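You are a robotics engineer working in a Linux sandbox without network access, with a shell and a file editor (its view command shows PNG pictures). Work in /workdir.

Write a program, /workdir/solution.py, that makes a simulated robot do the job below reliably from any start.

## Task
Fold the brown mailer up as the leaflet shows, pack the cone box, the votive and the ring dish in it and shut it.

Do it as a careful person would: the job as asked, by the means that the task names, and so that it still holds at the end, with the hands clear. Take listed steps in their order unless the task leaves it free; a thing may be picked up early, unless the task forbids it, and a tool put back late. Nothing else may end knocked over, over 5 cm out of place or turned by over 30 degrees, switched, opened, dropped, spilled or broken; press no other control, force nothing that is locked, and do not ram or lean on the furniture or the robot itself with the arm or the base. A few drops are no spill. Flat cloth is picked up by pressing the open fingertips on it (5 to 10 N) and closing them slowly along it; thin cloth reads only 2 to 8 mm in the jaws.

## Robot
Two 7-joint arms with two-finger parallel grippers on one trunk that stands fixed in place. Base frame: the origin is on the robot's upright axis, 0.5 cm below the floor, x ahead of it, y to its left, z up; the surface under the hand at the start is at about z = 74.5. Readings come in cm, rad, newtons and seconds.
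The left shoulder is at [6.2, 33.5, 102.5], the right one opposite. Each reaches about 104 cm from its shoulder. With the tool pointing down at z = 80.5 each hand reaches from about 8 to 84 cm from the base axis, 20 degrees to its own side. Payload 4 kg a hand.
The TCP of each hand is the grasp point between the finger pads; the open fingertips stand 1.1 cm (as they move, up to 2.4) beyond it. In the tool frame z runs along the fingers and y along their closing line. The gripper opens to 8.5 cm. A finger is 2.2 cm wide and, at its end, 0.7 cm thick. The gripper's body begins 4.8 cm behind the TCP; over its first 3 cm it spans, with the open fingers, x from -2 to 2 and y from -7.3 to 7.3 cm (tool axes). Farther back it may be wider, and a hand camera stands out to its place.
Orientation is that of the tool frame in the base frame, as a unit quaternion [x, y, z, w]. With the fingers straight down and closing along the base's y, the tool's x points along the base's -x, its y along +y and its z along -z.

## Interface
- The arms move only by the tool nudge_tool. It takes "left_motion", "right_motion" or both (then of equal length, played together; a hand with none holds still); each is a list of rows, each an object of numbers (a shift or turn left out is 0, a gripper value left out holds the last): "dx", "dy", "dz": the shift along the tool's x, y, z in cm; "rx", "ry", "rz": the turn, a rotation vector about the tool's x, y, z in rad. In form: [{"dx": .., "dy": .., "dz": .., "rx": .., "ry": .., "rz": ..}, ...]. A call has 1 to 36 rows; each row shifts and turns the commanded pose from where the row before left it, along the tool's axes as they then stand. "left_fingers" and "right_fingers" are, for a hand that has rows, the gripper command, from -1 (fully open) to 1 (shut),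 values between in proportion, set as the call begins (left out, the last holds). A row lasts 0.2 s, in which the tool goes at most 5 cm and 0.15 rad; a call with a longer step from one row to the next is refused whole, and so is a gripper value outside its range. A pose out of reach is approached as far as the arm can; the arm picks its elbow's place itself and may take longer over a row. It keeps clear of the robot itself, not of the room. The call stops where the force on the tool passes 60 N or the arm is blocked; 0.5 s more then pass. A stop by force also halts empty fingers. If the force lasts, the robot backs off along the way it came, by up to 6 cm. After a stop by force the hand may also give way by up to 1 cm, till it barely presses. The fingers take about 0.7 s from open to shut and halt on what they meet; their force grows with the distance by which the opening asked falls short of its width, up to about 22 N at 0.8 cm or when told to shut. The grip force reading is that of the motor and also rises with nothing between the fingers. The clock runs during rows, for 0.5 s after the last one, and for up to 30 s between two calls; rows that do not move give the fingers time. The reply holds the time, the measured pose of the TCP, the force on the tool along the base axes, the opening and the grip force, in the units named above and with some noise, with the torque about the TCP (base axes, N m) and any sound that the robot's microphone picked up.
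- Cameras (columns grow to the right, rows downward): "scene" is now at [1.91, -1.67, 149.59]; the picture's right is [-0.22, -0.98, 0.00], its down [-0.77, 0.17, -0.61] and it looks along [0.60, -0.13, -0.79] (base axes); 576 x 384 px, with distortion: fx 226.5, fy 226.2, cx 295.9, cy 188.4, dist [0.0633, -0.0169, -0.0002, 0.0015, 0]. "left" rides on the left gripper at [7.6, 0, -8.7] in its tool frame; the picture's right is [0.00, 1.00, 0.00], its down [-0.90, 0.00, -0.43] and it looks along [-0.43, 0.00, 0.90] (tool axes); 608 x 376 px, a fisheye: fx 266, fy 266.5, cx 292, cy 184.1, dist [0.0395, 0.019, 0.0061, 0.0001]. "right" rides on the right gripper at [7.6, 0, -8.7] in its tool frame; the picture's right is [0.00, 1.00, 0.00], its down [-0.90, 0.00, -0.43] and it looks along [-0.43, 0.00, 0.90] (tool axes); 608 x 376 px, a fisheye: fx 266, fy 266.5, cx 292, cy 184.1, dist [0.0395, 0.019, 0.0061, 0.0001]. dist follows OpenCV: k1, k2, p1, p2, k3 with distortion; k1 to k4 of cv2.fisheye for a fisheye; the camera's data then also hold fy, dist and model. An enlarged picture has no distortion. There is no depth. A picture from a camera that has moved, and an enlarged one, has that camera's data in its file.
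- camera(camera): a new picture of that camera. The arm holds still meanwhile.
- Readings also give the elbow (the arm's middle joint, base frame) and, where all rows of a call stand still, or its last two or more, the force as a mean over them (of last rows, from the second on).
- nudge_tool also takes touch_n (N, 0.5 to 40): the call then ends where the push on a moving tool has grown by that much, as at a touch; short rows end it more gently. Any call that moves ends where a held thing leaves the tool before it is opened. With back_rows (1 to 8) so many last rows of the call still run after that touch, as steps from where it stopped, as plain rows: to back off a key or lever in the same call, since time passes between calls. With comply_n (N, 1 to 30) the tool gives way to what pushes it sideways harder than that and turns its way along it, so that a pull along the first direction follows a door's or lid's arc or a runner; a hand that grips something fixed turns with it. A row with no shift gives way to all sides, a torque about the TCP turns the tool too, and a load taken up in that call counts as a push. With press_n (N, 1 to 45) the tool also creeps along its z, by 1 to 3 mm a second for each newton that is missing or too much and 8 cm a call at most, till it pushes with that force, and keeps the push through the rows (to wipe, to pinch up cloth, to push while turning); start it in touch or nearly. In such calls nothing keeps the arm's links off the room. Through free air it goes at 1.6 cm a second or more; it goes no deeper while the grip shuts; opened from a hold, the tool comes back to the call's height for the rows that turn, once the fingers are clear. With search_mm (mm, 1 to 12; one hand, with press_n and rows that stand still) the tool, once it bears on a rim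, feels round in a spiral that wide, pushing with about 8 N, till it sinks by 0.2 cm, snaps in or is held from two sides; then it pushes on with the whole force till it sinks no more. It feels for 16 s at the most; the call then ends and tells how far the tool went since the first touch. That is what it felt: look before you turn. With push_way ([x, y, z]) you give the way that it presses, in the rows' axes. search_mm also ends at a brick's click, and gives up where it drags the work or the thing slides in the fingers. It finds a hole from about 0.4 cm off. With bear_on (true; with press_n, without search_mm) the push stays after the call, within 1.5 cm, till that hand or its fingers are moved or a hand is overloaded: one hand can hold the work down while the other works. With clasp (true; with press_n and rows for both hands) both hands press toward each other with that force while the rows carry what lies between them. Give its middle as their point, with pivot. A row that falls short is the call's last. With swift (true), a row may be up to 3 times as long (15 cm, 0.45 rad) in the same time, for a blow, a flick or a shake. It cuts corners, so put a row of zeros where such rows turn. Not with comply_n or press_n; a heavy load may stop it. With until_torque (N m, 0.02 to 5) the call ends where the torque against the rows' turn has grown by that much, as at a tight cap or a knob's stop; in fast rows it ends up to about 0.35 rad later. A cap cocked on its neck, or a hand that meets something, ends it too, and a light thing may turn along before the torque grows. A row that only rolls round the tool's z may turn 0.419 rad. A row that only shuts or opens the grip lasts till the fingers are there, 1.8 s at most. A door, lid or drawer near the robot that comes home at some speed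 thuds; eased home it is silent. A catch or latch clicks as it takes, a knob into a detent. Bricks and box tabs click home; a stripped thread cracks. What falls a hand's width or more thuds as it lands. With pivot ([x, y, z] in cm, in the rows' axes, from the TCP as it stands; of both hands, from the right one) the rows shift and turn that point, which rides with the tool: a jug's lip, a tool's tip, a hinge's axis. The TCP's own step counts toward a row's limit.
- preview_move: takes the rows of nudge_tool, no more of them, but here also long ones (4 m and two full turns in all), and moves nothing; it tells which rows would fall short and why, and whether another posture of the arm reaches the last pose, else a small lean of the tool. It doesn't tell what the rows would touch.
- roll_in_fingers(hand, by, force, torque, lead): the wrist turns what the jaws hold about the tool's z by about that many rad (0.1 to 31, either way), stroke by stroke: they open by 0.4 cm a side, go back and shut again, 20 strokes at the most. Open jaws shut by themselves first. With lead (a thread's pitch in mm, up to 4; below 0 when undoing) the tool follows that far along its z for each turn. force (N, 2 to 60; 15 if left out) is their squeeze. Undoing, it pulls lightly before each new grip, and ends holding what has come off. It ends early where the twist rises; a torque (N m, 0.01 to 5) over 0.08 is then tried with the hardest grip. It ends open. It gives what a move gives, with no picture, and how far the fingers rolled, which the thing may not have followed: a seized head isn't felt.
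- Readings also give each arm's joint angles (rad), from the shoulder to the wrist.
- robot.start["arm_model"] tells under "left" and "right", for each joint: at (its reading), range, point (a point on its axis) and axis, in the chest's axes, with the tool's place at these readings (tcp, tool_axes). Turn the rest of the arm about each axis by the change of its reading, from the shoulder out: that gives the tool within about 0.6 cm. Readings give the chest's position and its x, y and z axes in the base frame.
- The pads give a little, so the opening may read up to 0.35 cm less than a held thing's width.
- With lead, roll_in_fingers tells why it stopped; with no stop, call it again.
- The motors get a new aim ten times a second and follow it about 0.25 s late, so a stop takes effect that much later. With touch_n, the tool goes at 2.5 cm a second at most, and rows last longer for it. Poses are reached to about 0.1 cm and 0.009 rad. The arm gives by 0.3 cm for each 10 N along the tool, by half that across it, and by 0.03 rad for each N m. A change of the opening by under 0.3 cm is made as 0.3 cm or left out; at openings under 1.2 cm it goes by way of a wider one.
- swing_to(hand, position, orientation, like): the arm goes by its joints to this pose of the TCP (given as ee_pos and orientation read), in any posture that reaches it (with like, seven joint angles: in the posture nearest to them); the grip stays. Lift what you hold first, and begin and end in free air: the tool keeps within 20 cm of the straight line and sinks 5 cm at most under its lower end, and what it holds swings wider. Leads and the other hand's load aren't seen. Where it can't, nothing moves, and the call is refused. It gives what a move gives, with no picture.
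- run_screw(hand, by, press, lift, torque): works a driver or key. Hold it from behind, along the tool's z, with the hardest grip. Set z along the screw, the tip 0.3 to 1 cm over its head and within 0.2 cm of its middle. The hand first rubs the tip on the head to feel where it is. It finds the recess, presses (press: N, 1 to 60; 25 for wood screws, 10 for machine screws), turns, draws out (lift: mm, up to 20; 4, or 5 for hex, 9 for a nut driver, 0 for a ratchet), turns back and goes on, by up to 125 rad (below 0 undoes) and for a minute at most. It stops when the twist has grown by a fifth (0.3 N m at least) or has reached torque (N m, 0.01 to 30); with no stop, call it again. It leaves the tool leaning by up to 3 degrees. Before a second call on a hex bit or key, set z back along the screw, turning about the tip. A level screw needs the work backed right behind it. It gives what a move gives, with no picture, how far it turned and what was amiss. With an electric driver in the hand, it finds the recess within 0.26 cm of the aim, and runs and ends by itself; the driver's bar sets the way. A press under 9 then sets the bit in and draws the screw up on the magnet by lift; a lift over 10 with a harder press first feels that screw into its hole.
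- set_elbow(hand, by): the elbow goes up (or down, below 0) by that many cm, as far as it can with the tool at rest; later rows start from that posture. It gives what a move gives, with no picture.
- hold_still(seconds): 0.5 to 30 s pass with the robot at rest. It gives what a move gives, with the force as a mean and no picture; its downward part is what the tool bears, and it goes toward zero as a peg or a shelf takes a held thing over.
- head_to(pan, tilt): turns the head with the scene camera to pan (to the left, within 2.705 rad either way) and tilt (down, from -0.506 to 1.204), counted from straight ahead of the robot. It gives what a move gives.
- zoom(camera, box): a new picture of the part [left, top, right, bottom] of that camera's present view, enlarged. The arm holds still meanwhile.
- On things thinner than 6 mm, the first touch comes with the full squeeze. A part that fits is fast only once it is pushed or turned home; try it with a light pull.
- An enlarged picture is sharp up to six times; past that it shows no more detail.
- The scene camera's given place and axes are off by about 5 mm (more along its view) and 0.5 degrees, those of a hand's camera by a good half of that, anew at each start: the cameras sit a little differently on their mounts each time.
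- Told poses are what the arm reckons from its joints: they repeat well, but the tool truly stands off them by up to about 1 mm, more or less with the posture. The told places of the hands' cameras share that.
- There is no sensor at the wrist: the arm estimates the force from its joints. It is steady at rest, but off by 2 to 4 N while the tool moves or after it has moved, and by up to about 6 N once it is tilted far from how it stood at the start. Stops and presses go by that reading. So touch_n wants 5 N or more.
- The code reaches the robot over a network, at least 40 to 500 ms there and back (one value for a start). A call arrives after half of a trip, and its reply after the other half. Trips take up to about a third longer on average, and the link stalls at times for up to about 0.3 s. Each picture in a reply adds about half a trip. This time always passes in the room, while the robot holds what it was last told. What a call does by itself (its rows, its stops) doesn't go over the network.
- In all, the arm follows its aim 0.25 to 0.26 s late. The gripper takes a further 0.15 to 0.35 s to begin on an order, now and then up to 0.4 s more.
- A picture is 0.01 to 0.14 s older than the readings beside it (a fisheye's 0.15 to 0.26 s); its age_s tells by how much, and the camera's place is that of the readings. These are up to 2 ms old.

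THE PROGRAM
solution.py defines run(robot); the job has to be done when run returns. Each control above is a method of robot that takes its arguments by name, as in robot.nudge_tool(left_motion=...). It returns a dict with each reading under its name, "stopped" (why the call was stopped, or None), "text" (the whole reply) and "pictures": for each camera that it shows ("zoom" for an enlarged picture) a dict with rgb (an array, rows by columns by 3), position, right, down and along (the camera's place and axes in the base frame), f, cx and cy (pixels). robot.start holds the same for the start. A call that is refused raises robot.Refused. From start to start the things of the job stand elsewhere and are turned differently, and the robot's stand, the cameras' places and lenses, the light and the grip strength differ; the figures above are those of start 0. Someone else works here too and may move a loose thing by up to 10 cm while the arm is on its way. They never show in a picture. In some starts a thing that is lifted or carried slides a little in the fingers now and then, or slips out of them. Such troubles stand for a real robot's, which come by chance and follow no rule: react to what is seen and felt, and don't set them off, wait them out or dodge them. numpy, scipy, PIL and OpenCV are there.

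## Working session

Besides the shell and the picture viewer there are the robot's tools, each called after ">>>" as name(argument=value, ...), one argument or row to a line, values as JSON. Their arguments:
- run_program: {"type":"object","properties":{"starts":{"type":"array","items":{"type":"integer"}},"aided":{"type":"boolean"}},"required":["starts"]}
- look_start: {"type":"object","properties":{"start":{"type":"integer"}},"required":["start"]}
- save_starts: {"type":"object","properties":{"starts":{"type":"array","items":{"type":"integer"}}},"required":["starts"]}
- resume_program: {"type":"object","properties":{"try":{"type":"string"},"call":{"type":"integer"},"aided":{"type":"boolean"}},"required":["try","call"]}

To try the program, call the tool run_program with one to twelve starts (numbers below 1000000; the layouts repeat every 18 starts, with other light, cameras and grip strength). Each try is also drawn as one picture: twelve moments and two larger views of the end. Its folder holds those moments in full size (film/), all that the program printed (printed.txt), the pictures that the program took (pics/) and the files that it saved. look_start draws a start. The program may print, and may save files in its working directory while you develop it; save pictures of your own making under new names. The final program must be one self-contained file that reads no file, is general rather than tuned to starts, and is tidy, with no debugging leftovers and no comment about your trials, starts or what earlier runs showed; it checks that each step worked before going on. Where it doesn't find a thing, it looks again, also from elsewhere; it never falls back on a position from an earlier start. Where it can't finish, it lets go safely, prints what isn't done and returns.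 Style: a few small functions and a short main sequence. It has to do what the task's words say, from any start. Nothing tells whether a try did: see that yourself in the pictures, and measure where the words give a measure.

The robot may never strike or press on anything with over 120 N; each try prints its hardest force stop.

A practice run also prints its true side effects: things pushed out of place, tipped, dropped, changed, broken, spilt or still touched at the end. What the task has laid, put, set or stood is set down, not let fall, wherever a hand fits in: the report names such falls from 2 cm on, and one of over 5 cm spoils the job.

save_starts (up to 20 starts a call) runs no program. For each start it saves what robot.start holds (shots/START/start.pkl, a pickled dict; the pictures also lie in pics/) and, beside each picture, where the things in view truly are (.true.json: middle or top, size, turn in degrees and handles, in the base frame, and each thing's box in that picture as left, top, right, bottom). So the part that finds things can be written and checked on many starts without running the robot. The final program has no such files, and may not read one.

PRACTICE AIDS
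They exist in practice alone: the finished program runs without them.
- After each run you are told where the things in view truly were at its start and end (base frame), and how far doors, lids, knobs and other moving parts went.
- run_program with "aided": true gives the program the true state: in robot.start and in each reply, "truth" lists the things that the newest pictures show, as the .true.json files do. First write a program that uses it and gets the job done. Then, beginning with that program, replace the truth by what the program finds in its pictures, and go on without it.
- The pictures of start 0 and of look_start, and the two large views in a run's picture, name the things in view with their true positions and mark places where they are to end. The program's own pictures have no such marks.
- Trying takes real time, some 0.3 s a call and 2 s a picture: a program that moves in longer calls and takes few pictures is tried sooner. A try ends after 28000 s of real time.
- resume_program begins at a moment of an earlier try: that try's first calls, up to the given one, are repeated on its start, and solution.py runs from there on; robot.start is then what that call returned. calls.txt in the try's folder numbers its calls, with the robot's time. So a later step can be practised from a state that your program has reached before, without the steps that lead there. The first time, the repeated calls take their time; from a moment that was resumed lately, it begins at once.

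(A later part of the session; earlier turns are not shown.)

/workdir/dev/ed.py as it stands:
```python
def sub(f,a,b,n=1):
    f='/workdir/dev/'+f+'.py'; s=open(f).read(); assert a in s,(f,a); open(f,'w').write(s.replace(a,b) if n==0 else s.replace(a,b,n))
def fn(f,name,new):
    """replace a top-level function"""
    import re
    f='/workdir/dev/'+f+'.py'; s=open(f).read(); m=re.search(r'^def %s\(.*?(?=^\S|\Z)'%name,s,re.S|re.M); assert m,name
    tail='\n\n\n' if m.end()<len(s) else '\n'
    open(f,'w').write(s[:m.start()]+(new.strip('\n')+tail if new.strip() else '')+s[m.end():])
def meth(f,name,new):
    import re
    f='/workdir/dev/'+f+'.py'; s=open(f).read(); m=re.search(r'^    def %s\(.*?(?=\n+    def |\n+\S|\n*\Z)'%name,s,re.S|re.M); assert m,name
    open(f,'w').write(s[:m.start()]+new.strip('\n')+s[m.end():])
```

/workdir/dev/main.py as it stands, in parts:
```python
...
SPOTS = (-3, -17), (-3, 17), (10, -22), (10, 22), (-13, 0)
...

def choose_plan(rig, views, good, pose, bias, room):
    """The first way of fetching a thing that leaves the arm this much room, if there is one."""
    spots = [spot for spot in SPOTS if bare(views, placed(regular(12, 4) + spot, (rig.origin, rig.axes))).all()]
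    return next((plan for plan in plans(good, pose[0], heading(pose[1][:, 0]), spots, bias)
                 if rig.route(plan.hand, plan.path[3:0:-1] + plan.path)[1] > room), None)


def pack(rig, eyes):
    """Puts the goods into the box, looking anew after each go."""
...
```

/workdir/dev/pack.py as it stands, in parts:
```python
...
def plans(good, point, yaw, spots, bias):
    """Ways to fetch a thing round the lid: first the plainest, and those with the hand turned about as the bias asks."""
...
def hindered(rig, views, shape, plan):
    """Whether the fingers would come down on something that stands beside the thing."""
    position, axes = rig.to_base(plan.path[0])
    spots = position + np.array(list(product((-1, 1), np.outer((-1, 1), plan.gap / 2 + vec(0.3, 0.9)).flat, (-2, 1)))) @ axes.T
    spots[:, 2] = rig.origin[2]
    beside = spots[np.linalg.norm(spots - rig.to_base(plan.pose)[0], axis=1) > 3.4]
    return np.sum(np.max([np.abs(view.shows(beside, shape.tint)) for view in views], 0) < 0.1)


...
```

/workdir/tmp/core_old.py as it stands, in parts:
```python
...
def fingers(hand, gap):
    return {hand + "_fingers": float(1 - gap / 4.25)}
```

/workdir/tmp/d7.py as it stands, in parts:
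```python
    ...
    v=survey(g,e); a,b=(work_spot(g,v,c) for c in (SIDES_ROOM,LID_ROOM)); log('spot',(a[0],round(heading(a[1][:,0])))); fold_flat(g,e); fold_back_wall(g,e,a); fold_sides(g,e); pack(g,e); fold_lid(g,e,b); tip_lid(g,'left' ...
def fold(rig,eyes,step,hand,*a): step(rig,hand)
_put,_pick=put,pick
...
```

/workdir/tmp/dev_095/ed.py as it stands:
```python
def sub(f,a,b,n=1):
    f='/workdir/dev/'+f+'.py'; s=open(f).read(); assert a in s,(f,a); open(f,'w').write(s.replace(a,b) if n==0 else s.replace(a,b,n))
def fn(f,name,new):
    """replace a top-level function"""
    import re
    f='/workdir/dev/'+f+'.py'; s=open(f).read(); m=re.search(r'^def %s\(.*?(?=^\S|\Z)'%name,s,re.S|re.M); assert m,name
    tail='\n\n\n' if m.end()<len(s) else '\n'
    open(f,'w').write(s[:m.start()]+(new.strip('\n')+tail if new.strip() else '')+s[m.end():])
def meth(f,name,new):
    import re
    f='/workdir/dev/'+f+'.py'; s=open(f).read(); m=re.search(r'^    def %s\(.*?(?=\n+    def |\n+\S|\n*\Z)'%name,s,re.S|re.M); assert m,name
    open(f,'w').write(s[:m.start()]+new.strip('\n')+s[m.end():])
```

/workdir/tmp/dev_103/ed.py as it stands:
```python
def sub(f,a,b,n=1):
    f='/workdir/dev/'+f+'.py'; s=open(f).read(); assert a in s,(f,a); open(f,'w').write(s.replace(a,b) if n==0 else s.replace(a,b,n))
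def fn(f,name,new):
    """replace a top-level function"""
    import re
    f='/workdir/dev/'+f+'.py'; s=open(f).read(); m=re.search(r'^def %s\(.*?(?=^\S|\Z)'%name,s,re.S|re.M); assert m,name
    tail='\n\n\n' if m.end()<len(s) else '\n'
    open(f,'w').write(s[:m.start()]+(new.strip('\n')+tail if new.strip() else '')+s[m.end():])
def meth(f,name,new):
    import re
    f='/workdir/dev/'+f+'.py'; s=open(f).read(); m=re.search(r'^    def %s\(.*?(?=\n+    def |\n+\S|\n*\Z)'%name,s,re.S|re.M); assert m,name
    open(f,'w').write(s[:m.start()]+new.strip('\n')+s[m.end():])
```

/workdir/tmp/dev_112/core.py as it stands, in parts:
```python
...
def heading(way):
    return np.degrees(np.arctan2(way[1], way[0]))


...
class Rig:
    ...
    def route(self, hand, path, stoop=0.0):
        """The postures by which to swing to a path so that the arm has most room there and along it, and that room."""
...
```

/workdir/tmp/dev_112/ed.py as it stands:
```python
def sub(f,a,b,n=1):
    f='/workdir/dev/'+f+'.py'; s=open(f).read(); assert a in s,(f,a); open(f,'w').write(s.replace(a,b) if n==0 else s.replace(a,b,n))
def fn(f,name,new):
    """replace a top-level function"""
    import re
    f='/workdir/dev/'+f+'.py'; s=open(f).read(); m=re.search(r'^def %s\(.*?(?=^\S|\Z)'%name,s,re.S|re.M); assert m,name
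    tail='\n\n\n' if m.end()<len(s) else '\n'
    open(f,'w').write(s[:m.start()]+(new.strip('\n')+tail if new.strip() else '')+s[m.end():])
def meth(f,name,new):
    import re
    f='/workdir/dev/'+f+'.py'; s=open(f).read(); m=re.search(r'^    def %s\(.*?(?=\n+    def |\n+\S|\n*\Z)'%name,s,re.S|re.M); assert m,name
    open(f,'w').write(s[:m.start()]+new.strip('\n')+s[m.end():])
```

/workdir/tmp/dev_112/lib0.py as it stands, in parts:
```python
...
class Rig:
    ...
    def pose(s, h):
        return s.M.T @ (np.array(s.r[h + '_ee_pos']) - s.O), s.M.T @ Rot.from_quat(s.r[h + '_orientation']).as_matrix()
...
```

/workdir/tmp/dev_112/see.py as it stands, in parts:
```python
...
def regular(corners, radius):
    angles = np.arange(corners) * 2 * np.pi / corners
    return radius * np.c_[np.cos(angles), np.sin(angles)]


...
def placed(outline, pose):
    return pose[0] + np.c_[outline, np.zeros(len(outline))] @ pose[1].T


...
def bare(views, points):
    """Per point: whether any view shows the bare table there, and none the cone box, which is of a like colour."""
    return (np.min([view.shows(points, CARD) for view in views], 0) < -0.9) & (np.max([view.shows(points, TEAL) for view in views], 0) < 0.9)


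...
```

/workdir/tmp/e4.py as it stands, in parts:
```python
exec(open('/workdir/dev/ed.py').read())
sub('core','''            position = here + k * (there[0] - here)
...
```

```bash
cd /workdir && cat > tmp/e1.py <<'E'
exec(open('/workdir/dev/ed.py').read())
sub('pack',''' for view in views], 0) < 0.1)''',''' for view in views], 0) < 0.1) > 5''')
fn('main','choose_plan','''
def choose_plan(rig, views, good, pose, bias, room):
    """The first way of fetching a thing that leaves the arm this much room; where room is asked for, also the fingers."""
    spots = [spot for spot in SPOTS if bare(views, placed(regular(12, 4) + spot, (rig.origin, rig.axes))).all()]
    return next((plan for plan in plans(good, pose[0], heading(pose[1][:, 0]), spots, bias)
                 if not (room > 0 and hindered(rig, views, good.shape, plan))
                 and rig.route(plan.hand, plan.path[3:0:-1] + plan.path)[1] > room), None)
''')
E
python3 tmp/e1.py; dev/b t19 399
```

```text
(no output)
```

>>> resume_program(
  try="112_start326",
  call=399,
  aided=true,
)

```text
start 326: the program ran to its end; ended at 1022 s after 82 calls; force stops 0; side effects: none; picture: runs/115_start326/film.png
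truly, at the start (base frame, cm): brown mailer middle [39.8, -21.0, 74.4], turned -97.0 degrees; cone box middle [55.8, -46.1, 75.3], turned 127.0 degrees; brown mailer inside top [40.2, -21.1, 74.6], turned -97.0 degrees; votive middle [68.1, 9.2, 75.4], turned 174.0 degrees; ring dish middle [70.2, -41.7, 75.2], turned -87.0 degrees; brown mailer right inner wall middle [37.6, -40.3, 74.4], turned to 0.0 degrees (shut 90.0, open 0.0); brown mailer right wall top middle [38.0, -37.0, 74.4], turned to 0.0 degrees (shut 90.0, open 0.0); brown mailer right outer wall middle [38.4, -33.6, 74.4], turned to 0.0 degrees (shut 90.0, open 0.0); brown mailer right front ear middle [29.4, -31.9, 74.4], turned to -0.0 degrees (shut 90.0, open 0.0); brown mailer left inner wall middle [42.0, -1.8, 74.4], turned to 0.0 degrees (shut 90.0, open 0.0); brown mailer left wall top middle [41.7, -5.1, 74.4], turned to 0.0 degrees (shut 90.0, open 0.0); brown mailer left outer wall middle [41.3, -8.5, 74.4], turned to 0.0 degrees (shut 90.0, open 0.0); brown mailer left front ear middle [32.2, -8.1, 74.4], turned to -0.0 degrees (shut 90.0, open 0.0); brown mailer right back ear middle [47.4, -34.0, 74.4], turned to 0.0 degrees (shut 90.0, open 0.0); brown mailer left back ear middle [50.2, -10.2, 74.4], turned to 0.0 degrees (shut 90.0, open 0.0); drain pin middle [43.6, 15.3, 77.1], turned -88.0 degrees
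truly, at the end (base frame, cm): brown mailer middle [53.9, -4.1, 74.4], turned -84.0 degrees; cone box middle [55.8, -46.1, 75.3], turned 127.0 degrees; brown mailer inside top [54.3, -4.1, 74.6], turned -84.0 degrees; votive middle [56.1, -1.4, 75.7], turned 11.0 degrees; ring dish middle [56.9, -8.0, 75.5], turned -54.0 degrees; brown mailer right lid wing middle [61.2, -14.1, 86.7], turned to -1.2 degrees (shut 90.0, open 0.0); brown mailer left lid wing middle [58.8, 7.2, 86.6], turned to 1.5 degrees (shut 90.0, open 0.0); brown mailer tuck flap middle [59.9, -3.5, 95.2], turned to -0.0 degrees (shut 90.0, open 0.0); brown mailer right wall top middle [54.9, -13.3, 80.6], turned to 86.0 degrees (shut 90.0, open 0.0); brown mailer left wall top middle [52.9, 5.1, 80.5], turned to 92.6 degrees (shut 90.0, open 0.0); drain pin middle [53.2, 15.6, 77.1], turned -88.0 degrees; drain pin middle [48.4, 15.5, 77.1], turned -88.0 degrees; drain pin middle [43.6, 15.3, 77.1], turned -88.0 degrees; planter core middle [55.0, 23.7, 76.5], turned 93.0 degrees; planter core middle [46.1, 22.9, 76.5], turned 92.0 degrees; brown mailer lid middle [60.0, -3.5, 86.5], turned to 1.1 degrees (shut 90.0, open 0.0)
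truly, parts that move: brown mailer right inner wall turns from 90 (shut) to 0 (open) degrees: 0 at the start, 0 to 93.3 on the way, 93.3 at the end; brown mailer right wall top turns from 90 (shut) to 0 (open) degrees: 0 at the start, 0 to 86 on the way, 86 at the end; brown mailer right outer wall turns from 90 (shut) to 0 (open) degrees: 0 at the start, 0 to 0 on the way, 0 at the end; brown mailer right front ear turns from 90 (shut) to 0 (open) degrees: -0 at the start, -0 to -0 on the way, -0 at the end; brown mailer left inner wall turns from 90 (shut) to 0 (open) degrees: 0 at the start, 0 to 86.8 on the way, 86.8 at the end; brown mailer left wall top turns from 90 (shut) to 0 (open) degrees: 0 at the start, 0 to 92.6 on the way, 92.6 at the end; brown mailer left outer wall turns from 90 (shut) to 0 (open) degrees: 0 at the start, 0 to 89.6 on the way, 89.6 at the end; brown mailer left front ear turns from 90 (shut) to 0 (open) degrees: -0 at the start, -0 to 89.5 on the way, 89.5 at the end
```

```bash
cd /workdir && grep -v " park \| room \| look camera\|<listcomp>" runs/115_start326/log.txt | cut -c1-150 | head -90
```

```text
  box [-0.06  0.05  0.  ] -0.29722141366570304 154
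  search votive [56.3 18.1 74.4] 0.75
  PLAN left -83.70277858633489 2.4 7 False
407 pick G l[-0.1,21.9,29.0]w2.39/0 F[1,-1,-2] M=0.2,0.0,0.0y0t0
408 pick S l[-2.5,22.0,27.0]w2.39/0 F[1,-2,-3]
409 pick  l[-2.5,22.0,9.6]w2.39/0 F[1,-0,-2] lfe=90 low=90
410 pick  l[2.7,21.9,9.6]w2.39/0 F[2,-1,-3]
  close look [ 4.95 21.64  0.  ] -83.70277858633489 7 planned [ 4.89 22.11  0.  ] -83.70277858633489
412 pick  l[2.7,21.3,5.6]w2.39/0 F[2,-0,-3]
413 pick T l[2.8,21.5,4.7]w2.39/0 F[1,-0,-2] voti=5.5,22.0,2.3t35
414 shut G l[2.8,21.4,4.7]w0.00/20 F[1,1,-1] voti=4.9,23.0,2.4t31
415 put  l[-2.5,21.9,9.7]w0.00/20 F[1,-1,-2] voti=5.4,22.8,2.2t30
  box [ 0.   -0.01  0.  ] 0.06398941982406024 158
  inside votive 0.00
  search votive [56.75 19.45 74.4 ] 0.80
  PLAN left 57.23323199384203 8.5 7 False
424 pick G l[0.0,22.3,30.3]w8.51/0 F[-1,-1,-2]
425 pick S l[-2.7,22.1,28.2]w8.51/0 F[1,-2,-1]
426 pick  l[-2.7,21.9,10.6]w8.51/0 F[-0,0,-1]
427 pick  l[5.2,22.2,10.5]w8.51/0 F[-1,-2,-0] lbe=90
  close look [ 5.47 22.64  0.  ] 57.23323199384203 10 planned [ 5.6  22.77  0.  ] 57.23323199384203
429 pick  l[5.1,22.1,6.4]w8.51/0 F[-1,-0,1] llw=2
430 pick T l[5.2,22.1,2.1]w8.51/0 F[0,-2,2] liw=87
431 pick G l[5.4,22.2,2.0]w7.41/2 F[2,-3,4]
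432 pick G l[5.5,22.2,2.0]w7.11/3 F[3,-4,5]
433 pick G l[5.6,22.2,2.0]w6.76/3 F[1,-4,7]
434 pick G l[5.7,22.1,2.0]w6.54/3 F[3,-4,7]
435 pick G l[5.7,22.1,2.0]w6.16/4 F[2,-5,8]
436 pick G l[5.7,22.2,2.0]w6.16/9 F[2,-4,10]
437 put  l[-2.6,22.0,10.0]w5.66/0 F[1,-2,-1]
  box [-0.05 -0.06  0.  ] 0.2958070409517259 149
  inside votive 0.00
  search votive [56.75 19.45 74.4 ] 0.79
  PLAN left 53.93742495288893 8.5 7 False
447 pick G l[0.2,22.3,30.4]w8.51/0 F[0,-0,-4]
448 pick S l[-2.7,22.0,28.2]w8.51/0 F[0,-1,-2]
449 pick  l[-2.7,22.1,10.5]w8.51/0 F[1,-3,-3]
450 pick  l[5.7,22.8,10.3]w8.51/0 F[-1,-3,-2]
  close look [ 5.88 23.12  0.  ] 53.93742495288893 11 planned [ 5.98 23.18  0.  ] 53.93742495288893
452 pick  l[5.6,22.8,6.4]w8.51/0 F[-1,-1,-1]
453 pick T l[5.6,22.7,3.9]w8.51/0 F[-0,-1,0] M=0.0,0.0,0.0y0t0
454 pick G l[5.8,22.9,3.8]w7.37/1 F[-0,-1,3]
455 pick G l[5.7,23.0,3.8]w7.11/2 F[-1,-1,3]
456 pick G l[5.9,22.9,3.6]w6.76/1 F[-1,-2,3]
457 pick G l[5.8,23.1,3.6]w6.42/2 F[-3,-2,4]
458 pick G l[5.9,23.1,3.2]w6.04/0 F[-1,-4,-1]
459 pick G l[5.9,23.1,3.2]w5.74/0 F[-1,-4,-1]
460 pick G l[6.0,23.2,3.1]w5.43/0 F[-1,-3,-1]
461 pick G l[6.0,23.2,3.1]w5.13/2 F[-1,-4,-1]
462 pick G l[6.0,23.2,3.1]w5.13/18 F[-2,-4,-1]
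463 put  l[-2.5,22.0,11.1]w5.13/18 F[2,-2,-2] voti=-3.0,22.1,10.2t48
464 put  l[-2.5,2.3,11.2]w5.13/18 F[1,-1,-4] bw=90 fw=89 voti=-3.0,2.3,10.2t48
465 put  l[3.4,2.3,3.6]w5.13/18 F[1,-1,-3] riw=93 M=0.2,0.0,0.0y0t0 voti=3.3,2.3,2.6t27
466 put T l[3.4,2.2,3.3]w5.13/18 F[1,-1,-2]
467 put G l[3.2,2.2,3.6]w6.31/0 F[1,-1,-2] voti=2.7,2.5,1.3t0
468 put  l[1.5,2.3,6.1]w6.31/0 F[1,-1,-3]
469 put  l[-2.5,2.3,11.4]w6.31/0 F[0,-1,-3]
  box [ 0.03 -0.02  0.  ] 0.027800145416099122 158
  inside votive 0.49
END llw=2 lwt=93 l=1 rlw=-1 rwt=86 tf=0 M=0.2,0.0,0.0y0t0 lfe=90 low=90 voti=2.7,2.5,1.3t0 lbe=90 liw=87 bw=90 fw=89 riw=93
```

```bash
cd /workdir && cat dev/fold.py; cat dev/d18; sed -i 's/^def fold(rig,eyes,step,hand,\*a): step(rig,hand)/&\ndef hindered(*a): return False/' tmp/d7.py; dev/d18 2>&1 | cut -c1-200
```

```text
# ---------------------------------------------------------------- folding

CREASE_TIME = 5.0
LEANS = 0, -8, 8, -16, -24, -32
HINGE_Z, WALL_U, WALL_V, EAR_V, HEIGHT, EAR = 0.15, 6.15, 9.58, 9.25, 6.11, 5.55
LID_HINGE, FLAP_HINGE = vec(6.2, 0, 6.26), vec(6.45, 0, 18.15)


def outward(hand, **lean):
    """Fingers closing along u, the camera on the hand's own side."""
    return tool(180 + 90 * SIDE[hand], **lean)


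def park(rig, hand, ahead=0, wide=0):
    """Takes a hand aside, from where its camera sees the mailer and that side of the table, or tilted to look farther out."""
    side = SIDE[hand]
    places = [[tips_at((ahead + u, v * side, rig.travel + 2), tool(180 - 90 * side, u, (v - 10 - wide) * side))]
              for v in (22, 17) for u in (0, -8, 8, -16)]
    rig.reach(hand, 0, *rig.roomy(hand, places, 3))


def hold_down(rig, hand):
    """Pins the flat blank to the table with the shut fingers."""
    v, lean = (1.5, 25) if hand == "left" else (2.6, -38)
    pins = [[tips_at((3.5, v, 1.8), turn(Z, a * SIDE[hand]) @ outward(hand, v=lean))] for a in (0, -15, 15, 30)]
    rig.reach(hand, 0, *rig.roomy(hand, pins))
    if not rig.touch(hand, -2 * Z):
        raise Trouble("the blank was not felt")
    rig.bear(hand, 42)


def hold_wall(rig, hand, u, v, axes, top=(0, 0, 0), spot=None):
    """Holds the mailer by an upright panel, whose top may stand off its foot, and presses it on the table."""
    way = [tips_at(point, axes, 0.3) for point in (vec(u, v, 5) + top, (u, v, 2.8), (u, v, 1.3))]
    drawn = carried(rig.to_frame(spot), way[2]) if spot else way[2]
    rig.reach(hand, 3.5, *rig.roomy(hand, [[*way, drawn], [*way, (way[2][0], drawn[1])]]))
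    rig.move(hand, way[1])
    rig.grip(hand, 1.3)
    rig.move(hand, way[2])
    rig.touch(hand, -1.5 * Z)
    rig.pinch(hand)
    rig.bear(hand, 30)


def let_go(rig, hand, gap=0.0, away=None):
    if rig.holder and rig.holder[0] == hand:
        rig.ride(None)
    rig.move(hand, rig.pose(hand))
    rig.grip(hand, gap)
    if away:
        rig.move(hand, away, step=0.7)
    rig.rise(hand)


def on_flap(hinge, out, degrees, radius):
    """A point on the back of a flap that is raised by this angle."""
    a = np.radians(degrees)
    return hinge + radius * (np.cos(a) * out + np.sin(a) * Z) + HINGE_Z * (np.sin(a) * out - np.cos(a) * Z)


def pry(rig, hand, hinge, out, length, newtons, then):
    """Lifts a flat flap by its edge with the side of the shut fingers, so that it stays partly up."""
    def finger(degrees, off, up=0.0):
        return tips_at(on_flap(hinge, out, degrees, length) + off * out + up * Z, then[0][1], 0, -out)

    rig.reach(hand, 0, finger(0, -2.2, 1), finger(0, 0.8), finger(52, -1), *then[::4])
    rig.move(hand, finger(0, 0.8, 0.7), step=0.6)
    idle = rig.force(hand)
    rig.touch(hand, -1.3 * Z)
    table, bite = np.clip(rig.tip(hand)[2], -0.2, 0.2), 0.15
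    rig.move(hand, finger(0, 0.7, table + 0.06), finger(0, -bite, table + 0.06), step=0.15)
    length = (rig.tip(hand, -out) - hinge) @ out
    rig.move(hand, finger(0, 0.15, table + 0.06), finger(0, 0.1, table - 0.12), finger(0, -bite, table - 0.08), step=0.1)
    for _ in range(8):
        missing = newtons - (rig.force(hand) - idle) @ out
        log('  edge %.2f z %.2f bite %.2f missing %.1f' % ((rig.tip(hand, -out) - hinge) @ out - length, rig.tip(hand)[2] - table, bite, missing))
        if missing < 1.5:
            break
        bite = min(bite + 0.5, bite + missing / 20, newtons / 8)
        rig.move(hand, finger(0, -bite, table - 0.05), step=0.1)
    more = max(0.35, 0.55 * bite)
    rig.move(hand, *[finger(a, -bite - more * min(1, a / 10), table) for a in 52 * np.linspace(0.1, 1, 20) ** 2])
    rig.wait(1.5)
    rig.move(hand, finger(42, 1.3), finger(20, 1.2))


def behind(hinge, out, length, axes, degrees):
    """The shut fingers pushing on the back of a flap that is raised by this angle."""
    if degrees < 90:
        point = on_flap(hinge, out, degrees, length - 0.25) - np.interp(degrees, [50, 90], [1.5, 1.0]) * Z
    else:
        point = on_flap(hinge, out, degrees, length - 1.2)
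    return tips_at(point, axes, 0, -out)


def crease(rig, hand, way, out):
    """Follows a flap round, holds it there till the crease has set, and lets it back."""
    rig.move(hand, shifted(way[0], 1.4 * out), *way)
    rig.wait(CREASE_TIME)
    back = way[:len(way) // 3:-2]
    rig.move(hand, *back, shifted(back[-1], 1.5 * out))
    rig.rise(hand)


def fold_front_wall(rig, hand):
    side = SIDE[hand]
    way = [behind(vec(-WALL_U, 6.5 * side, HINGE_Z), -X, HEIGHT, tool(180, v=10 * side), a) for a in range(20, 143, 4)]
    pry(rig, hand, vec(-WALL_U, 2 * side, HINGE_Z), -X, HEIGHT, 18, way)
    crease(rig, hand, way, -X)


def fold_front_ear(rig, hand):
    """Sweeps an ear of the standing front wall round into the box, creases it and sets the wall up again."""
    side = SIDE[hand]

    def finger(degrees):
        a = np.radians(degrees)
        axes = tool(90 + 90 * side, -15 * np.cos(a), 15 * side * max(0, np.sin(a)))
        return tips_at((-6.5 + 4.7 * np.sin(a), side * (EAR_V + 4.7 * np.cos(a)), 2), axes)

    way = [finger(a) for a in range(-60, 136, 5)]
    rig.reach(hand, 0, *way[::3])
    rig.move(hand, *way)
    rig.wait(CREASE_TIME)
    rig.move(hand, *way[:20:-2])
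    rig.reach(hand, 0, tips_at((-9.5, 6 * side, 5), tool(180), 0, X))
    rig.shift(hand, 3.2 * X)
    rig.shift(hand, -2.5 * X, step=0.15)
    rig.rise(hand)


def fold_back_ear(rig, hand):
    out = SIDE[hand] * Y
    hinge = vec(8.8, 0, HINGE_Z) + EAR_V * out
    way = rig.roomy(hand, [[behind(hinge, out, EAR, outward(hand, u=lean), a) for a in range(20, 157, 4)] for lean in LEANS])
    pry(rig, hand, hinge, out, EAR, 6, way)
    crease(rig, hand, way, out)


def crease_side(rig, hand):
    """Pries a side's inner wall off the table and creases the outer wall, which then stands half up."""
    out = SIDE[hand] * Y
    arc = (7.5, 11, 14.5, 17.6, 19.3, 20.8, 22), (10.1, 9.7, 8.3, 6, 3, 0.9, 0.6)
    way = [tips_at(v * out + (-1, 0, np.interp(v, *arc)), tool(270), 0, -out) for v in np.linspace(22, 7.5, 30)]
    pry(rig, hand, vec(-1, 0, HINGE_Z) + (WALL_V + 6.3) * out, out, 6.27, 10, way)
    crease(rig, hand, way, out)


def raise_back_wall(rig, hand, start):
    """Takes the back wall by the corner of its ear, turns it up until the ear meets the floor, and eases it back a little."""
    def grasp(degrees, lean):
        axes = tool(0, u=lean + 15 - degrees / 4.5)
        return tips_at(hinge + turn(Y, -degrees) @ vec(3.8, 0, 5.0) + 0.6 * axes[:, 2], axes)

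    hinge, ease = vec(WALL_U, SIDE[hand] * EAR_V, HINGE_Z), turn(Y, 4.5)
    way = rig.roomy(hand, [[grasp(a, lean) for a in range(start, 89, 2)] for lean in LEANS])
    rig.reach(hand, 3, *way[::11])
    rig.pinch(hand)
    rig.move(hand, *way)
    rig.travel = 27
    for _ in range(16):
        before = rig.tip(hand)
        rest = vec(0.8, hinge[1], 1.6) - before
        rig.shift(hand, 0.4 * rest / np.linalg.norm(rest), step=0.2)
        if rig.tip(hand)[2] < 2.3 or rig.tip(hand)[2] > before[2] - 0.1 and rig.force(hand)[2] > 22:
            break
    rig.move(hand, carried((hinge - ease @ hinge, ease), rig.pose(hand)))
    if rig.tip(hand)[2] > 4.2 or not rig.holds(hand):
        raise Trouble("the back wall did not come up")


def roll_side(rig, hand):
    """Stands a side up, sharpens its inner crease by a squeeze, and rolls the inner wall over the ears."""
    def finger(v, z, gap, lean=15):
        return tips_at((np.interp(lean, [15, 36], [-1.5, 2.5]), SIDE[hand] * v, z), tool(180, u=-lean), gap, SIDE[hand] * Y)

    def sweep(gap, *last):
        first = [(17, 13)] if gap else [(23.3, 5.5), (20.7, 5.5)]
        return [finger(v, z, gap) for v, z in (*first, (17, 8.3), (11, 8.0), (8, 7.8), (6.2, 7.4), (5.7, 6.5), *last)]

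    bend, sharpen, roll = sweep(0, (5.7, 5), (5.7, 13)), sweep(6.4, (4, 4), (4, 2.4)), sweep(5.8, (5.7, 5.5))
    closing = (5.4, 5.2, 4.8, 15), (5.4, 3.6, 4.1, 15), (6.4, 2.6, 3.2, 20), (7.4, 2.2, 2.2, 36), (8.2, 1.8, 1.4, 36)
    home, away = finger(8.55, 1.5, 1.4, 36), finger(7.7, 8, 3)
    rig.reach(hand, 0, *bend, *sharpen, *roll, finger(*closing[1]), home, away)
    rig.move(hand, *bend, step=0.7)
    rig.grip(hand, 6.4)
    rig.move(hand, *sharpen, step=0.7)
    slack = rig.gap(hand)
    rig.squeeze(hand, 6.1, 5, lambda: rig.gap(hand) < slack - 0.15)
    rig.grip(hand, 8.2)
    rig.shift(hand, 10.5 * Z)
    rig.grip(hand, 5.8)
    rig.move(hand, *roll, step=0.7)
    for v, z, gap, lean in closing:
        rig.move(hand, finger(v, z, gap, lean), step=0.7)
        rig.grip(hand, gap)
        if rig.gap(hand) > gap + 1.2 or rig.force(hand)[2] > 14:
            break
    else:
        rig.move(hand, home, step=0.3)
        press_tabs(rig, hand)
    let_go(rig, hand, rig.gap(hand) + 2, away)


def press_tabs(rig, hand):
    """Presses the double wall down with the palm while the fingers by turns squeeze it and ease off, till both tabs click."""
    for gap in [0.65, 1.35] * 5 + [0.65]:
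        rig.grip(hand, gap)
        if rig.gap(hand) < 1.5:
            rig.press(hand, 43)
            rig.press(hand, 0 if rig.clicks > 1 else 49)
        rig.wait(2)
        if rig.clicks > 1:
            break


def fold_flap(rig, hand):
    """Turns the tuck flap over by its side edge, then presses it on, leaving it the spring that will hold the lid shut."""
    def grasp(degrees, v=5.9):
        R = turn(Y, -degrees)
        return tips_at(FLAP_HINGE + R @ vec(0, v, 3.8), R @ tool(270, v=87))

    away = grasp(65, 12), tips_at((4, 12, 27), outward(hand, v=25))
    rig.reach(hand, 4, tips_at((6, 14, 27), outward(hand, v=30)), grasp(0, 12), grasp(0), grasp(55), grasp(110), *away)
    rig.move(hand, grasp(0, 12), grasp(0))
    rig.pinch(hand)
    rig.move(hand, *[grasp(a) for a in range(5, 111, 5)])
    rig.wait(CREASE_TIME)
    rig.pinch(hand)
    rig.move(hand, *[grasp(a) for a in range(105, 64, -10)])
    rig.grip(hand, 3)
    rig.move(hand, *away)
    way = [tips_at(FLAP_HINGE + (-ahead, 3, up), outward(hand, v=25)) for ahead, up in ((4.6, 3), (4.6, -2), (3.5, -3.3))]
    rig.reach(hand, 0, *way)
    rig.move(hand, *way, step=0.7)
    rig.wait(CREASE_TIME)
    rig.move(hand, *way[::-1], step=0.7)
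    rig.travel = 21.5


def fold_wing(rig, hand):
    """Sweeps a wing of the standing lid round until it lies against the lid."""
    side = SIDE[hand]

    def finger(degrees):
        u, v = np.interp(degrees, [60, 110, 175], [9, -5, -30]), np.interp(degrees, [60, 140], [14, 26])
        point = vec(6.3, 8.5 * side, 8.6) + turn(Z, side * degrees) @ vec(1.25, 2.6 * side, 0)
        return tips_at(point, tool(180 + side * min(degrees, 115), u, side * v))

    way = [finger(a) for a in range(-30, 176, 5)]
    rig.reach(hand, 0, tips_at((10, 11 * side, 19), tool(180 - 30 * side, -5, 14 * side)), *way[::5], way[19])
    rig.move(hand, *way)
    rig.wait(CREASE_TIME)
    rig.move(hand, *way[:18:-2])
    park(rig, hand)


def tip_lid(rig, hand):
    """Tips the lid forward by its ridge, so that it stays leaning."""
    way = [tips_at(LID_HINGE + turn(Y, -a) @ vec(0.1, 0, 11.2), outward(hand, v=8 * SIDE[hand]), 1.6) for a in range(0, 61, 2)]
    rig.reach(hand, 1.6, shifted(way[0], 2 * Z), way[-1])
    rig.move(hand, *way, step=0.5)
    rig.wait(CREASE_TIME)
    rig.grip(hand, 8.5)


def shut_lid(rig, hand):
    """Presses the leaning lid home with one finger while the other steers the flap in; ends looking across the lid."""
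    def straddle(degrees, gap, lean=0):
        return tips_at(LID_HINGE + turn(Y, -degrees) @ vec(HINGE_Z, 0, 5.5), outward(hand, u=lean, v=8 * SIDE[hand]), gap, -X)

    onto = tips_at((0.5, 0, 18.5), outward(hand), 8), straddle(24, 8, 20), straddle(35, 8, 20), straddle(47, 8, 9)
    stages = (49, 6.8, 7), (53, 5.8, -5), (62, 5.8, -14), (71, 5.8, -14), (74, 6.6, -11), (77, 7.4, -6), (81, 8.5, 0)
    away = shifted(straddle(81, 8.5), 6 * Z), tips_at((-3.5, 13 * SIDE[hand], 13), outward(hand, v=25 * SIDE[hand]), 8.5)
    rig.reach(hand, 8, *onto, straddle(*stages[3]), straddle(90, 8.5), *away)
    rig.move(hand, *onto, step=0.5)
    for degrees, gap, lean in stages:
        rig.move(hand, straddle(degrees, gap, lean), step=0.3)
        rig.grip(hand, gap)
    rig.press(hand, 24)
    rig.wait(2 * CREASE_TIME)
    rig.move(hand, straddle(81, 8.5), step=0.15)
    rig.move(hand, *away)
#!/bin/bash
cd /workdir; export OMP_NUM_THREADS=1; python3 tmp/d7.py 0 1 2 3 4 5 6 7 8 > tmp/o0 2>&1 & python3 tmp/d7.py 9 10 11 12 13 14 15 16 17 > tmp/o1 2>&1; wait; cat tmp/o0 tmp/o1 | sed 's/\. / /g; s/\.\]/]/g; s/\[ */[/g; s/  */ /g'
0 [47 -16] > [53 -5] 5 S[53 -8]5 
1 [36 -20] > [48 -9] 5 S[48 -9]5 
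2 [40 -21] > [53 -6] 5 S[53 -6]5 [cone r [-1 -40] y32 l10 STAGE [-3 -17]] 
3 [48 -6] > [53 -4] 5 S[53 -4]5 
4 [46 -16] > [53 -9] 5 S[53 -9]5 [cone r [-5 -39] y42 l10 STAGE [-3 -17]] 
5 [45 -10] > [53 -4] 5 S[53 -4]5 
6 [40 -19] > [53 -13] 5 S[48 -12]0 worst -0.5 job/fold_back_wall/park.r ('play', -0.5)
7 [47 -19] > [53 -4] 5 S[53 -4]5 [cone r [-3 -43] y92 l15 STAGE [-13 0]] 
8 [33 -9] > [52 -13] 5 S[48 -11]0 
9 [43 -7] > [53 -6] 5 S[53 -6]5 
10 [55 20] > [55 11] 5 survey.r -0.3 (Splay, 5.0); S[55 13]15 worst -0.3 job/survey/park.r ('play', 5.0)
11 [43 -7] > [53 -4] 5 S[53 -4]5 
12 [56 2] > [53 -4] 5 S[53 -1]5 worst -0.2 fold_sides/lock_side/roll_side.r ('mast', (-0.2, 2.0))
13 [56 2] > [53 -4] 5 S[53 -4]5 [ring r [17 -21] y22 l10 STAGE [-3 -17]] worst -1.8 job/survey/park.r ('wall', (-1.8, 3.0))
14 [51 -19] > [53 -4] 5 S[53 -4]5 back_ear.l -0.1 (other, (0.5, 13, 13.0)); [cone r [-8 -40] y38 l10 STAGE [-3 -17]] 
15 [52 -12] > [53 -4] 5 S[53 -4]5 hold_wall.l 0.1 (Sother, (0.1, 11, 5.0)); worst -0.9 fold_back_wall/let_go/rise.l ('other', (-0.9, 13.0, 5.0))
16 [38 -25] > [53 -13] 5 S[53 -16]5 
17 [44 -16] > [53 -4] 5 S[53 -4]5 
```

```bash
cd /workdir && dev/final && cp solution.py tmp/final_116.py
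```

```text
 1139  6725 52987 solution.py
364:    logs = np.log(cv2.GaussianBlur(np.float32(picture["rgb"]), (0, 0), 0.9) + 4)
```

>>> run_program(
  starts=[330,331,332,333,334,335,336,337,338,339,340,341],
)

```text
start 330: the program ran to its end; ended at 1454 s after 584 calls; force stops 0; side effects: none; picture: runs/116_start330/film.png
truly, at the start (base frame, cm): brown mailer middle [39.6, -19.4, 74.0], turned -88.0 degrees; cone box middle [50.7, -41.0, 74.9], turned 99.0 degrees; brown mailer inside top [40.0, -19.4, 74.2], turned -88.0 degrees; votive middle [56.5, 5.1, 75.0], turned 164.0 degrees; ring dish middle [59.7, -38.9, 74.8], turned 136.0 degrees; brown mailer left inner wall middle [38.9, 0.0, 74.0], turned to 0.0 degrees (shut 90.0, open 0.0); brown mailer left wall top middle [39.1, -3.4, 74.0], turned to 0.0 degrees (shut 90.0, open 0.0); brown mailer left outer wall middle [39.2, -6.8, 74.0], turned to 0.0 degrees (shut 90.0, open 0.0); brown mailer left front ear middle [30.1, -7.7, 74.0], turned to -0.0 degrees (shut 90.0, open 0.0); brown mailer left back ear middle [48.3, -7.1, 74.0], turned to 0.0 degrees (shut 90.0, open 0.0); brown mailer right front ear middle [31.0, -31.7, 74.0], turned to -0.0 degrees (shut 90.0, open 0.0); drain pin middle [39.1, 20.7, 76.7], turned -93.0 degrees; drain pin middle [43.9, 20.5, 76.7], turned -93.0 degrees; drain pin middle [48.7, 20.3, 76.7], turned -93.0 degrees; brown mailer right wall top middle [40.2, -35.4, 74.0], turned to 0.0 degrees (shut 90.0, open 0.0); pin block middle [43.9, 20.5, 75.0], turned -93.0 degrees
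truly, at the end (base frame, cm): brown mailer right wall top middle [55.3, -21.3, 80.2], turned to 85.1 degrees (shut 90.0, open 0.0); brown mailer right outer wall middle [55.4, -21.7, 77.1], turned to 89.6 degrees (shut 90.0, open 0.0); brown mailer right lid wing middle [55.3, -20.4, 77.6], turned to 93.1 degrees (shut 90.0, open 0.0); brown mailer right inner wall middle [55.3, -21.0, 77.2], turned to 94.2 degrees (shut 90.0, open 0.0); brown mailer lid middle [54.6, -12.1, 79.9], turned to 91.0 degrees (shut 90.0, open 0.0); brown mailer front wall middle [48.4, -12.6, 77.0], turned to 89.1 degrees (shut 90.0, open 0.0); brown mailer tuck flap middle [48.7, -12.6, 77.0], turned to 88.6 degrees (shut 90.0, open 0.0); brown mailer back wall middle [60.7, -11.6, 77.1], turned to 91.3 degrees (shut 90.0, open 0.0); brown mailer left wall top middle [53.9, -2.8, 80.2], turned to 82.0 degrees (shut 90.0, open 0.0); brown mailer left lid wing middle [54.0, -3.7, 77.6], turned to 90.0 degrees (shut 90.0, open 0.0); brown mailer left inner wall middle [53.9, -3.2, 77.2], turned to 97.2 degrees (shut 90.0, open 0.0); drain pin middle [48.7, 20.3, 76.7], turned -93.0 degrees; brown mailer left outer wall middle [53.9, -2.5, 77.1], turned to 89.6 degrees (shut 90.0, open 0.0); drain pin middle [43.9, 20.5, 76.7], turned -93.0 degrees; thumb nut middle [58.4, 20.3, 74.8], turned 87.0 degrees; pin block middle [43.9, 20.5, 75.0], turned -93.0 degrees
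truly, parts that move: brown mailer left inner wall turns from 90 (shut) to 0 (open) degrees: 0 at the start, 0 to 133.1 on the way, 97.2 at the end; brown mailer left wall top turns from 90 (shut) to 0 (open) degrees: 0 at the start, 0 to 83.4 on the way, 82 at the end; brown mailer left outer wall turns from 90 (shut) to 0 (open) degrees: 0 at the start, 0 to 90.5 on the way, 89.6 at the end; brown mailer left front ear turns from 90 (shut) to 0 (open) degrees: -0 at the start, -3.6 to 148.3 on the way, 89.5 at the end; brown mailer left back ear turns from 90 (shut) to 0 (open) degrees: 0 at the start, 0 to 156.6 on the way, 89.5 at the end; brown mailer right front ear turns from 90 (shut) to 0 (open) degrees: -0 at the start, -3.6 to 148.6 on the way, 89.5 at the end; brown mailer right wall top turns from 90 (shut) to 0 (open) degrees: 0 at the start, 0 to 91 on the way, 85.1 at the end; brown mailer left lid wing turns from 90 (shut) to 0 (open) degrees: 0 at the start, 0 to 152.8 on the way, 90 at the end
The mailer is folded, packed and shut.

start 331: the program ran to its end; ended at 1530 s after 594 calls; force stops 0; side effects: none; picture: runs/116_start331/film.png
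truly, at the start (base frame, cm): brown mailer middle [47.3, -19.0, 74.1], turned -95.0 degrees; cone box middle [54.1, -47.5, 74.9], turned 7.0 degrees; brown mailer inside top [47.7, -19.0, 74.2], turned -95.0 degrees; votive middle [71.0, 9.0, 75.0], turned -123.0 degrees; ring dish middle [65.0, -42.1, 74.8], turned -172.0 degrees; brown mailer right inner wall middle [45.8, -38.3, 74.1], turned to 0.0 degrees (shut 90.0, open 0.0); brown mailer right wall top middle [46.0, -34.9, 74.1], turned to 0.0 degrees (shut 90.0, open 0.0); brown mailer right outer wall middle [46.3, -31.6, 74.1], turned to 0.0 degrees (shut 90.0, open 0.0); brown mailer right front ear middle [37.3, -30.2, 74.1], turned to -0.0 degrees (shut 90.0, open 0.0); brown mailer right back ear middle [55.4, -31.6, 74.1], turned to 0.0 degrees (shut 90.0, open 0.0); brown mailer left inner wall middle [48.8, 0.4, 74.1], turned to 0.0 degrees (shut 90.0, open 0.0); brown mailer left wall top middle [48.6, -3.0, 74.1], turned to 0.0 degrees (shut 90.0, open 0.0); brown mailer left back ear middle [57.3, -7.7, 74.1], turned to 0.0 degrees (shut 90.0, open 0.0); brown mailer left outer wall middle [48.3, -6.3, 74.1], turned to 0.0 degrees (shut 90.0, open 0.0); drain pin middle [53.1, 17.5, 76.7], turned -92.0 degrees; drain pin middle [57.9, 17.3, 76.7], turned -92.0 degrees
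truly, at the end (base frame, cm): brown mailer left wall top middle [52.7, 4.7, 80.2], turned to 88.6 degrees (shut 90.0, open 0.0); brown mailer left outer wall middle [52.7, 5.0, 77.2], turned to 89.5 degrees (shut 90.0, open 0.0); brown mailer left lid wing middle [52.8, 3.8, 77.7], turned to 93.4 degrees (shut 90.0, open 0.0); brown mailer left inner wall middle [52.7, 4.3, 77.2], turned to 90.8 degrees (shut 90.0, open 0.0); drain pin middle [48.3, 17.7, 76.7], turned -92.0 degrees; drain pin middle [53.1, 17.5, 76.7], turned -92.0 degrees; brown mailer lid middle [53.7, -4.5, 80.0], turned to 91.0 degrees (shut 90.0, open 0.0); pin block middle [53.1, 17.5, 75.0], turned -92.0 degrees; drain pin middle [57.9, 17.3, 76.7], turned -92.0 degrees; brown mailer front wall middle [47.6, -5.2, 77.1], turned to 89.1 degrees (shut 90.0, open 0.0); brown mailer tuck flap middle [47.9, -5.2, 77.0], turned to 88.6 degrees (shut 90.0, open 0.0); brown mailer back wall middle [59.8, -3.8, 77.2], turned to 91.3 degrees (shut 90.0, open 0.0); planter core middle [51.5, 25.1, 76.1], turned 88.0 degrees; planter core middle [43.5, 25.4, 76.1], turned 88.0 degrees; planter core middle [59.4, 24.7, 76.1], turned 88.0 degrees; brown mailer right wall top middle [54.7, -13.7, 80.2], turned to 83.7 degrees (shut 90.0, open 0.0)
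truly, parts that move: brown mailer right inner wall turns from 90 (shut) to 0 (open) degrees: 0 at the start, 0 to 119.3 on the way, 95.5 at the end; brown mailer right wall top turns from 90 (shut) to 0 (open) degrees: 0 at the start, 0 to 89.2 on the way, 83.7 at the end; brown mailer right outer wall turns from 90 (shut) to 0 (open) degrees: 0 at the start, 0 to 90.4 on the way, 89.6 at the end; brown mailer right front ear turns from 90 (shut) to 0 (open) degrees: -0 at the start, -3.6 to 150.4 on the way, 89.5 at the end; brown mailer right back ear turns from 90 (shut) to 0 (open) degrees: 0 at the start, 0 to 154.7 on the way, 89.5 at the end; brown mailer left inner wall turns from 90 (shut) to 0 (open) degrees: 0 at the start, 0 to 112.4 on the way, 90.8 at the end; brown mailer left wall top turns from 90 (shut) to 0 (open) degrees: 0 at the start, 0 to 90 on the way, 88.6 at the end; brown mailer left back ear turns from 90 (shut) to 0 (open) degrees: 0 at the start, 0 to 157.1 on the way, 89.5 at the end
The mailer is folded, packed and shut.

start 332: the program ran to its end; ended at 1266 s after 569 calls; force stops 0; side effects: none; picture: runs/116_start332/film.png
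truly, at the start (base frame, cm): brown mailer middle [33.3, -9.2, 75.0], turned -106.0 degrees; cone box middle [54.7, -34.8, 75.9], turned -14.0 degrees; brown mailer inside top [33.7, -9.3, 75.2], turned -106.0 degrees; votive middle [56.6, 5.5, 76.0], turned -136.0 degrees; ring dish middle [45.1, -40.0, 75.8], turned -51.0 degrees; brown mailer left outer wall middle [36.9, 3.0, 75.0], turned to 0.0 degrees (shut 90.0, open 0.0); brown mailer left wall top middle [37.8, 6.2, 75.0], turned to 0.0 degrees (shut 90.0, open 0.0); brown mailer left back ear middle [45.4, -0.3, 75.0], turned to 0.0 degrees (shut 90.0, open 0.0); brown mailer left inner wall middle [38.8, 9.4, 75.0], turned to 0.0 degrees (shut 90.0, open 0.0); brown mailer left front ear middle [28.0, 4.9, 75.0], turned to -0.0 degrees (shut 90.0, open 0.0); brown mailer back wall middle [42.1, -11.8, 75.0], turned to -0.0 degrees (shut 90.0, open 0.0); brown mailer front wall middle [24.5, -6.6, 75.0], turned to 0.0 degrees (shut 90.0, open 0.0); drain pin middle [38.7, 21.3, 77.7], turned -90.0 degrees; drain pin middle [33.9, 21.3, 77.7], turned -90.0 degrees; brown mailer left lid wing middle [53.9, -4.1, 75.0], turned to 0.0 degrees (shut 90.0, open 0.0); drain pin middle [43.5, 21.3, 77.7], turned -90.0 degrees
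truly, at the end (base frame, cm): brown mailer right wall top middle [53.5, -21.2, 81.1], turned to 86.1 degrees (shut 90.0, open 0.0); brown mailer right lid wing middle [53.4, -20.4, 78.6], turned to 90.8 degrees (shut 90.0, open 0.0); brown mailer right outer wall middle [53.5, -21.6, 78.1], turned to 89.6 degrees (shut 90.0, open 0.0); brown mailer right inner wall middle [53.5, -20.9, 78.2], turned to 93.2 degrees (shut 90.0, open 0.0); brown mailer lid middle [52.5, -12.0, 80.9], turned to 90.9 degrees (shut 90.0, open 0.0); brown mailer tuck flap middle [46.6, -12.7, 77.9], turned to 88.7 degrees (shut 90.0, open 0.0); brown mailer front wall middle [46.3, -12.7, 78.0], turned to 89.1 degrees (shut 90.0, open 0.0); brown mailer back wall middle [58.5, -11.4, 78.1], turned to 91.3 degrees (shut 90.0, open 0.0); brown mailer left wall top middle [51.5, -2.8, 81.1], turned to 86.8 degrees (shut 90.0, open 0.0); brown mailer left lid wing middle [51.6, -3.7, 78.6], turned to 92.3 degrees (shut 90.0, open 0.0); brown mailer left inner wall middle [51.5, -3.2, 78.1], turned to 92.5 degrees (shut 90.0, open 0.0); brown mailer left outer wall middle [51.5, -2.5, 78.1], turned to 89.6 degrees (shut 90.0, open 0.0); drain pin middle [43.5, 21.3, 77.7], turned -90.0 degrees; thumb nut middle [53.2, 21.8, 75.8], turned 90.0 degrees; mailer leaflet middle [76.1, -12.7, 88.1], turned -88.0 degrees; drain pin middle [38.7, 21.3, 77.7], turned -90.0 degrees
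truly, parts that move: brown mailer left outer wall turns from 90 (shut) to 0 (open) degrees: 0 at the start, 0 to 90.5 on the way, 89.6 at the end; brown mailer left wall top turns from 90 (shut) to 0 (open) degrees: 0 at the start, 0 to 88.3 on the way, 86.8 at the end; brown mailer left back ear turns from 90 (shut) to 0 (open) degrees: 0 at the start, 0 to 156.6 on the way, 89.5 at the end; brown mailer left inner wall turns from 90 (shut) to 0 (open) degrees: 0 at the start, 0 to 134.9 on the way, 92.5 at the end; brown mailer left front ear turns from 90 (shut) to 0 (open) degrees: -0 at the start, -3.7 to 148.2 on the way, 89.5 at the end; brown mailer back wall turns from 90 (shut) to 0 (open) degrees: -0 at the start, -0 to 92.2 on the way, 91.3 at the end; brown mailer front wall turns from 90 (shut) to 0 (open) degrees: 0 at the start, 0 to 136.4 on the way, 89.1 at the end; brown mailer left lid wing turns from 90 (shut) to 0 (open) degrees: 0 at the start, 0 to 156.8 on the way, 92.3 at the end
The mailer is folded, packed and shut.

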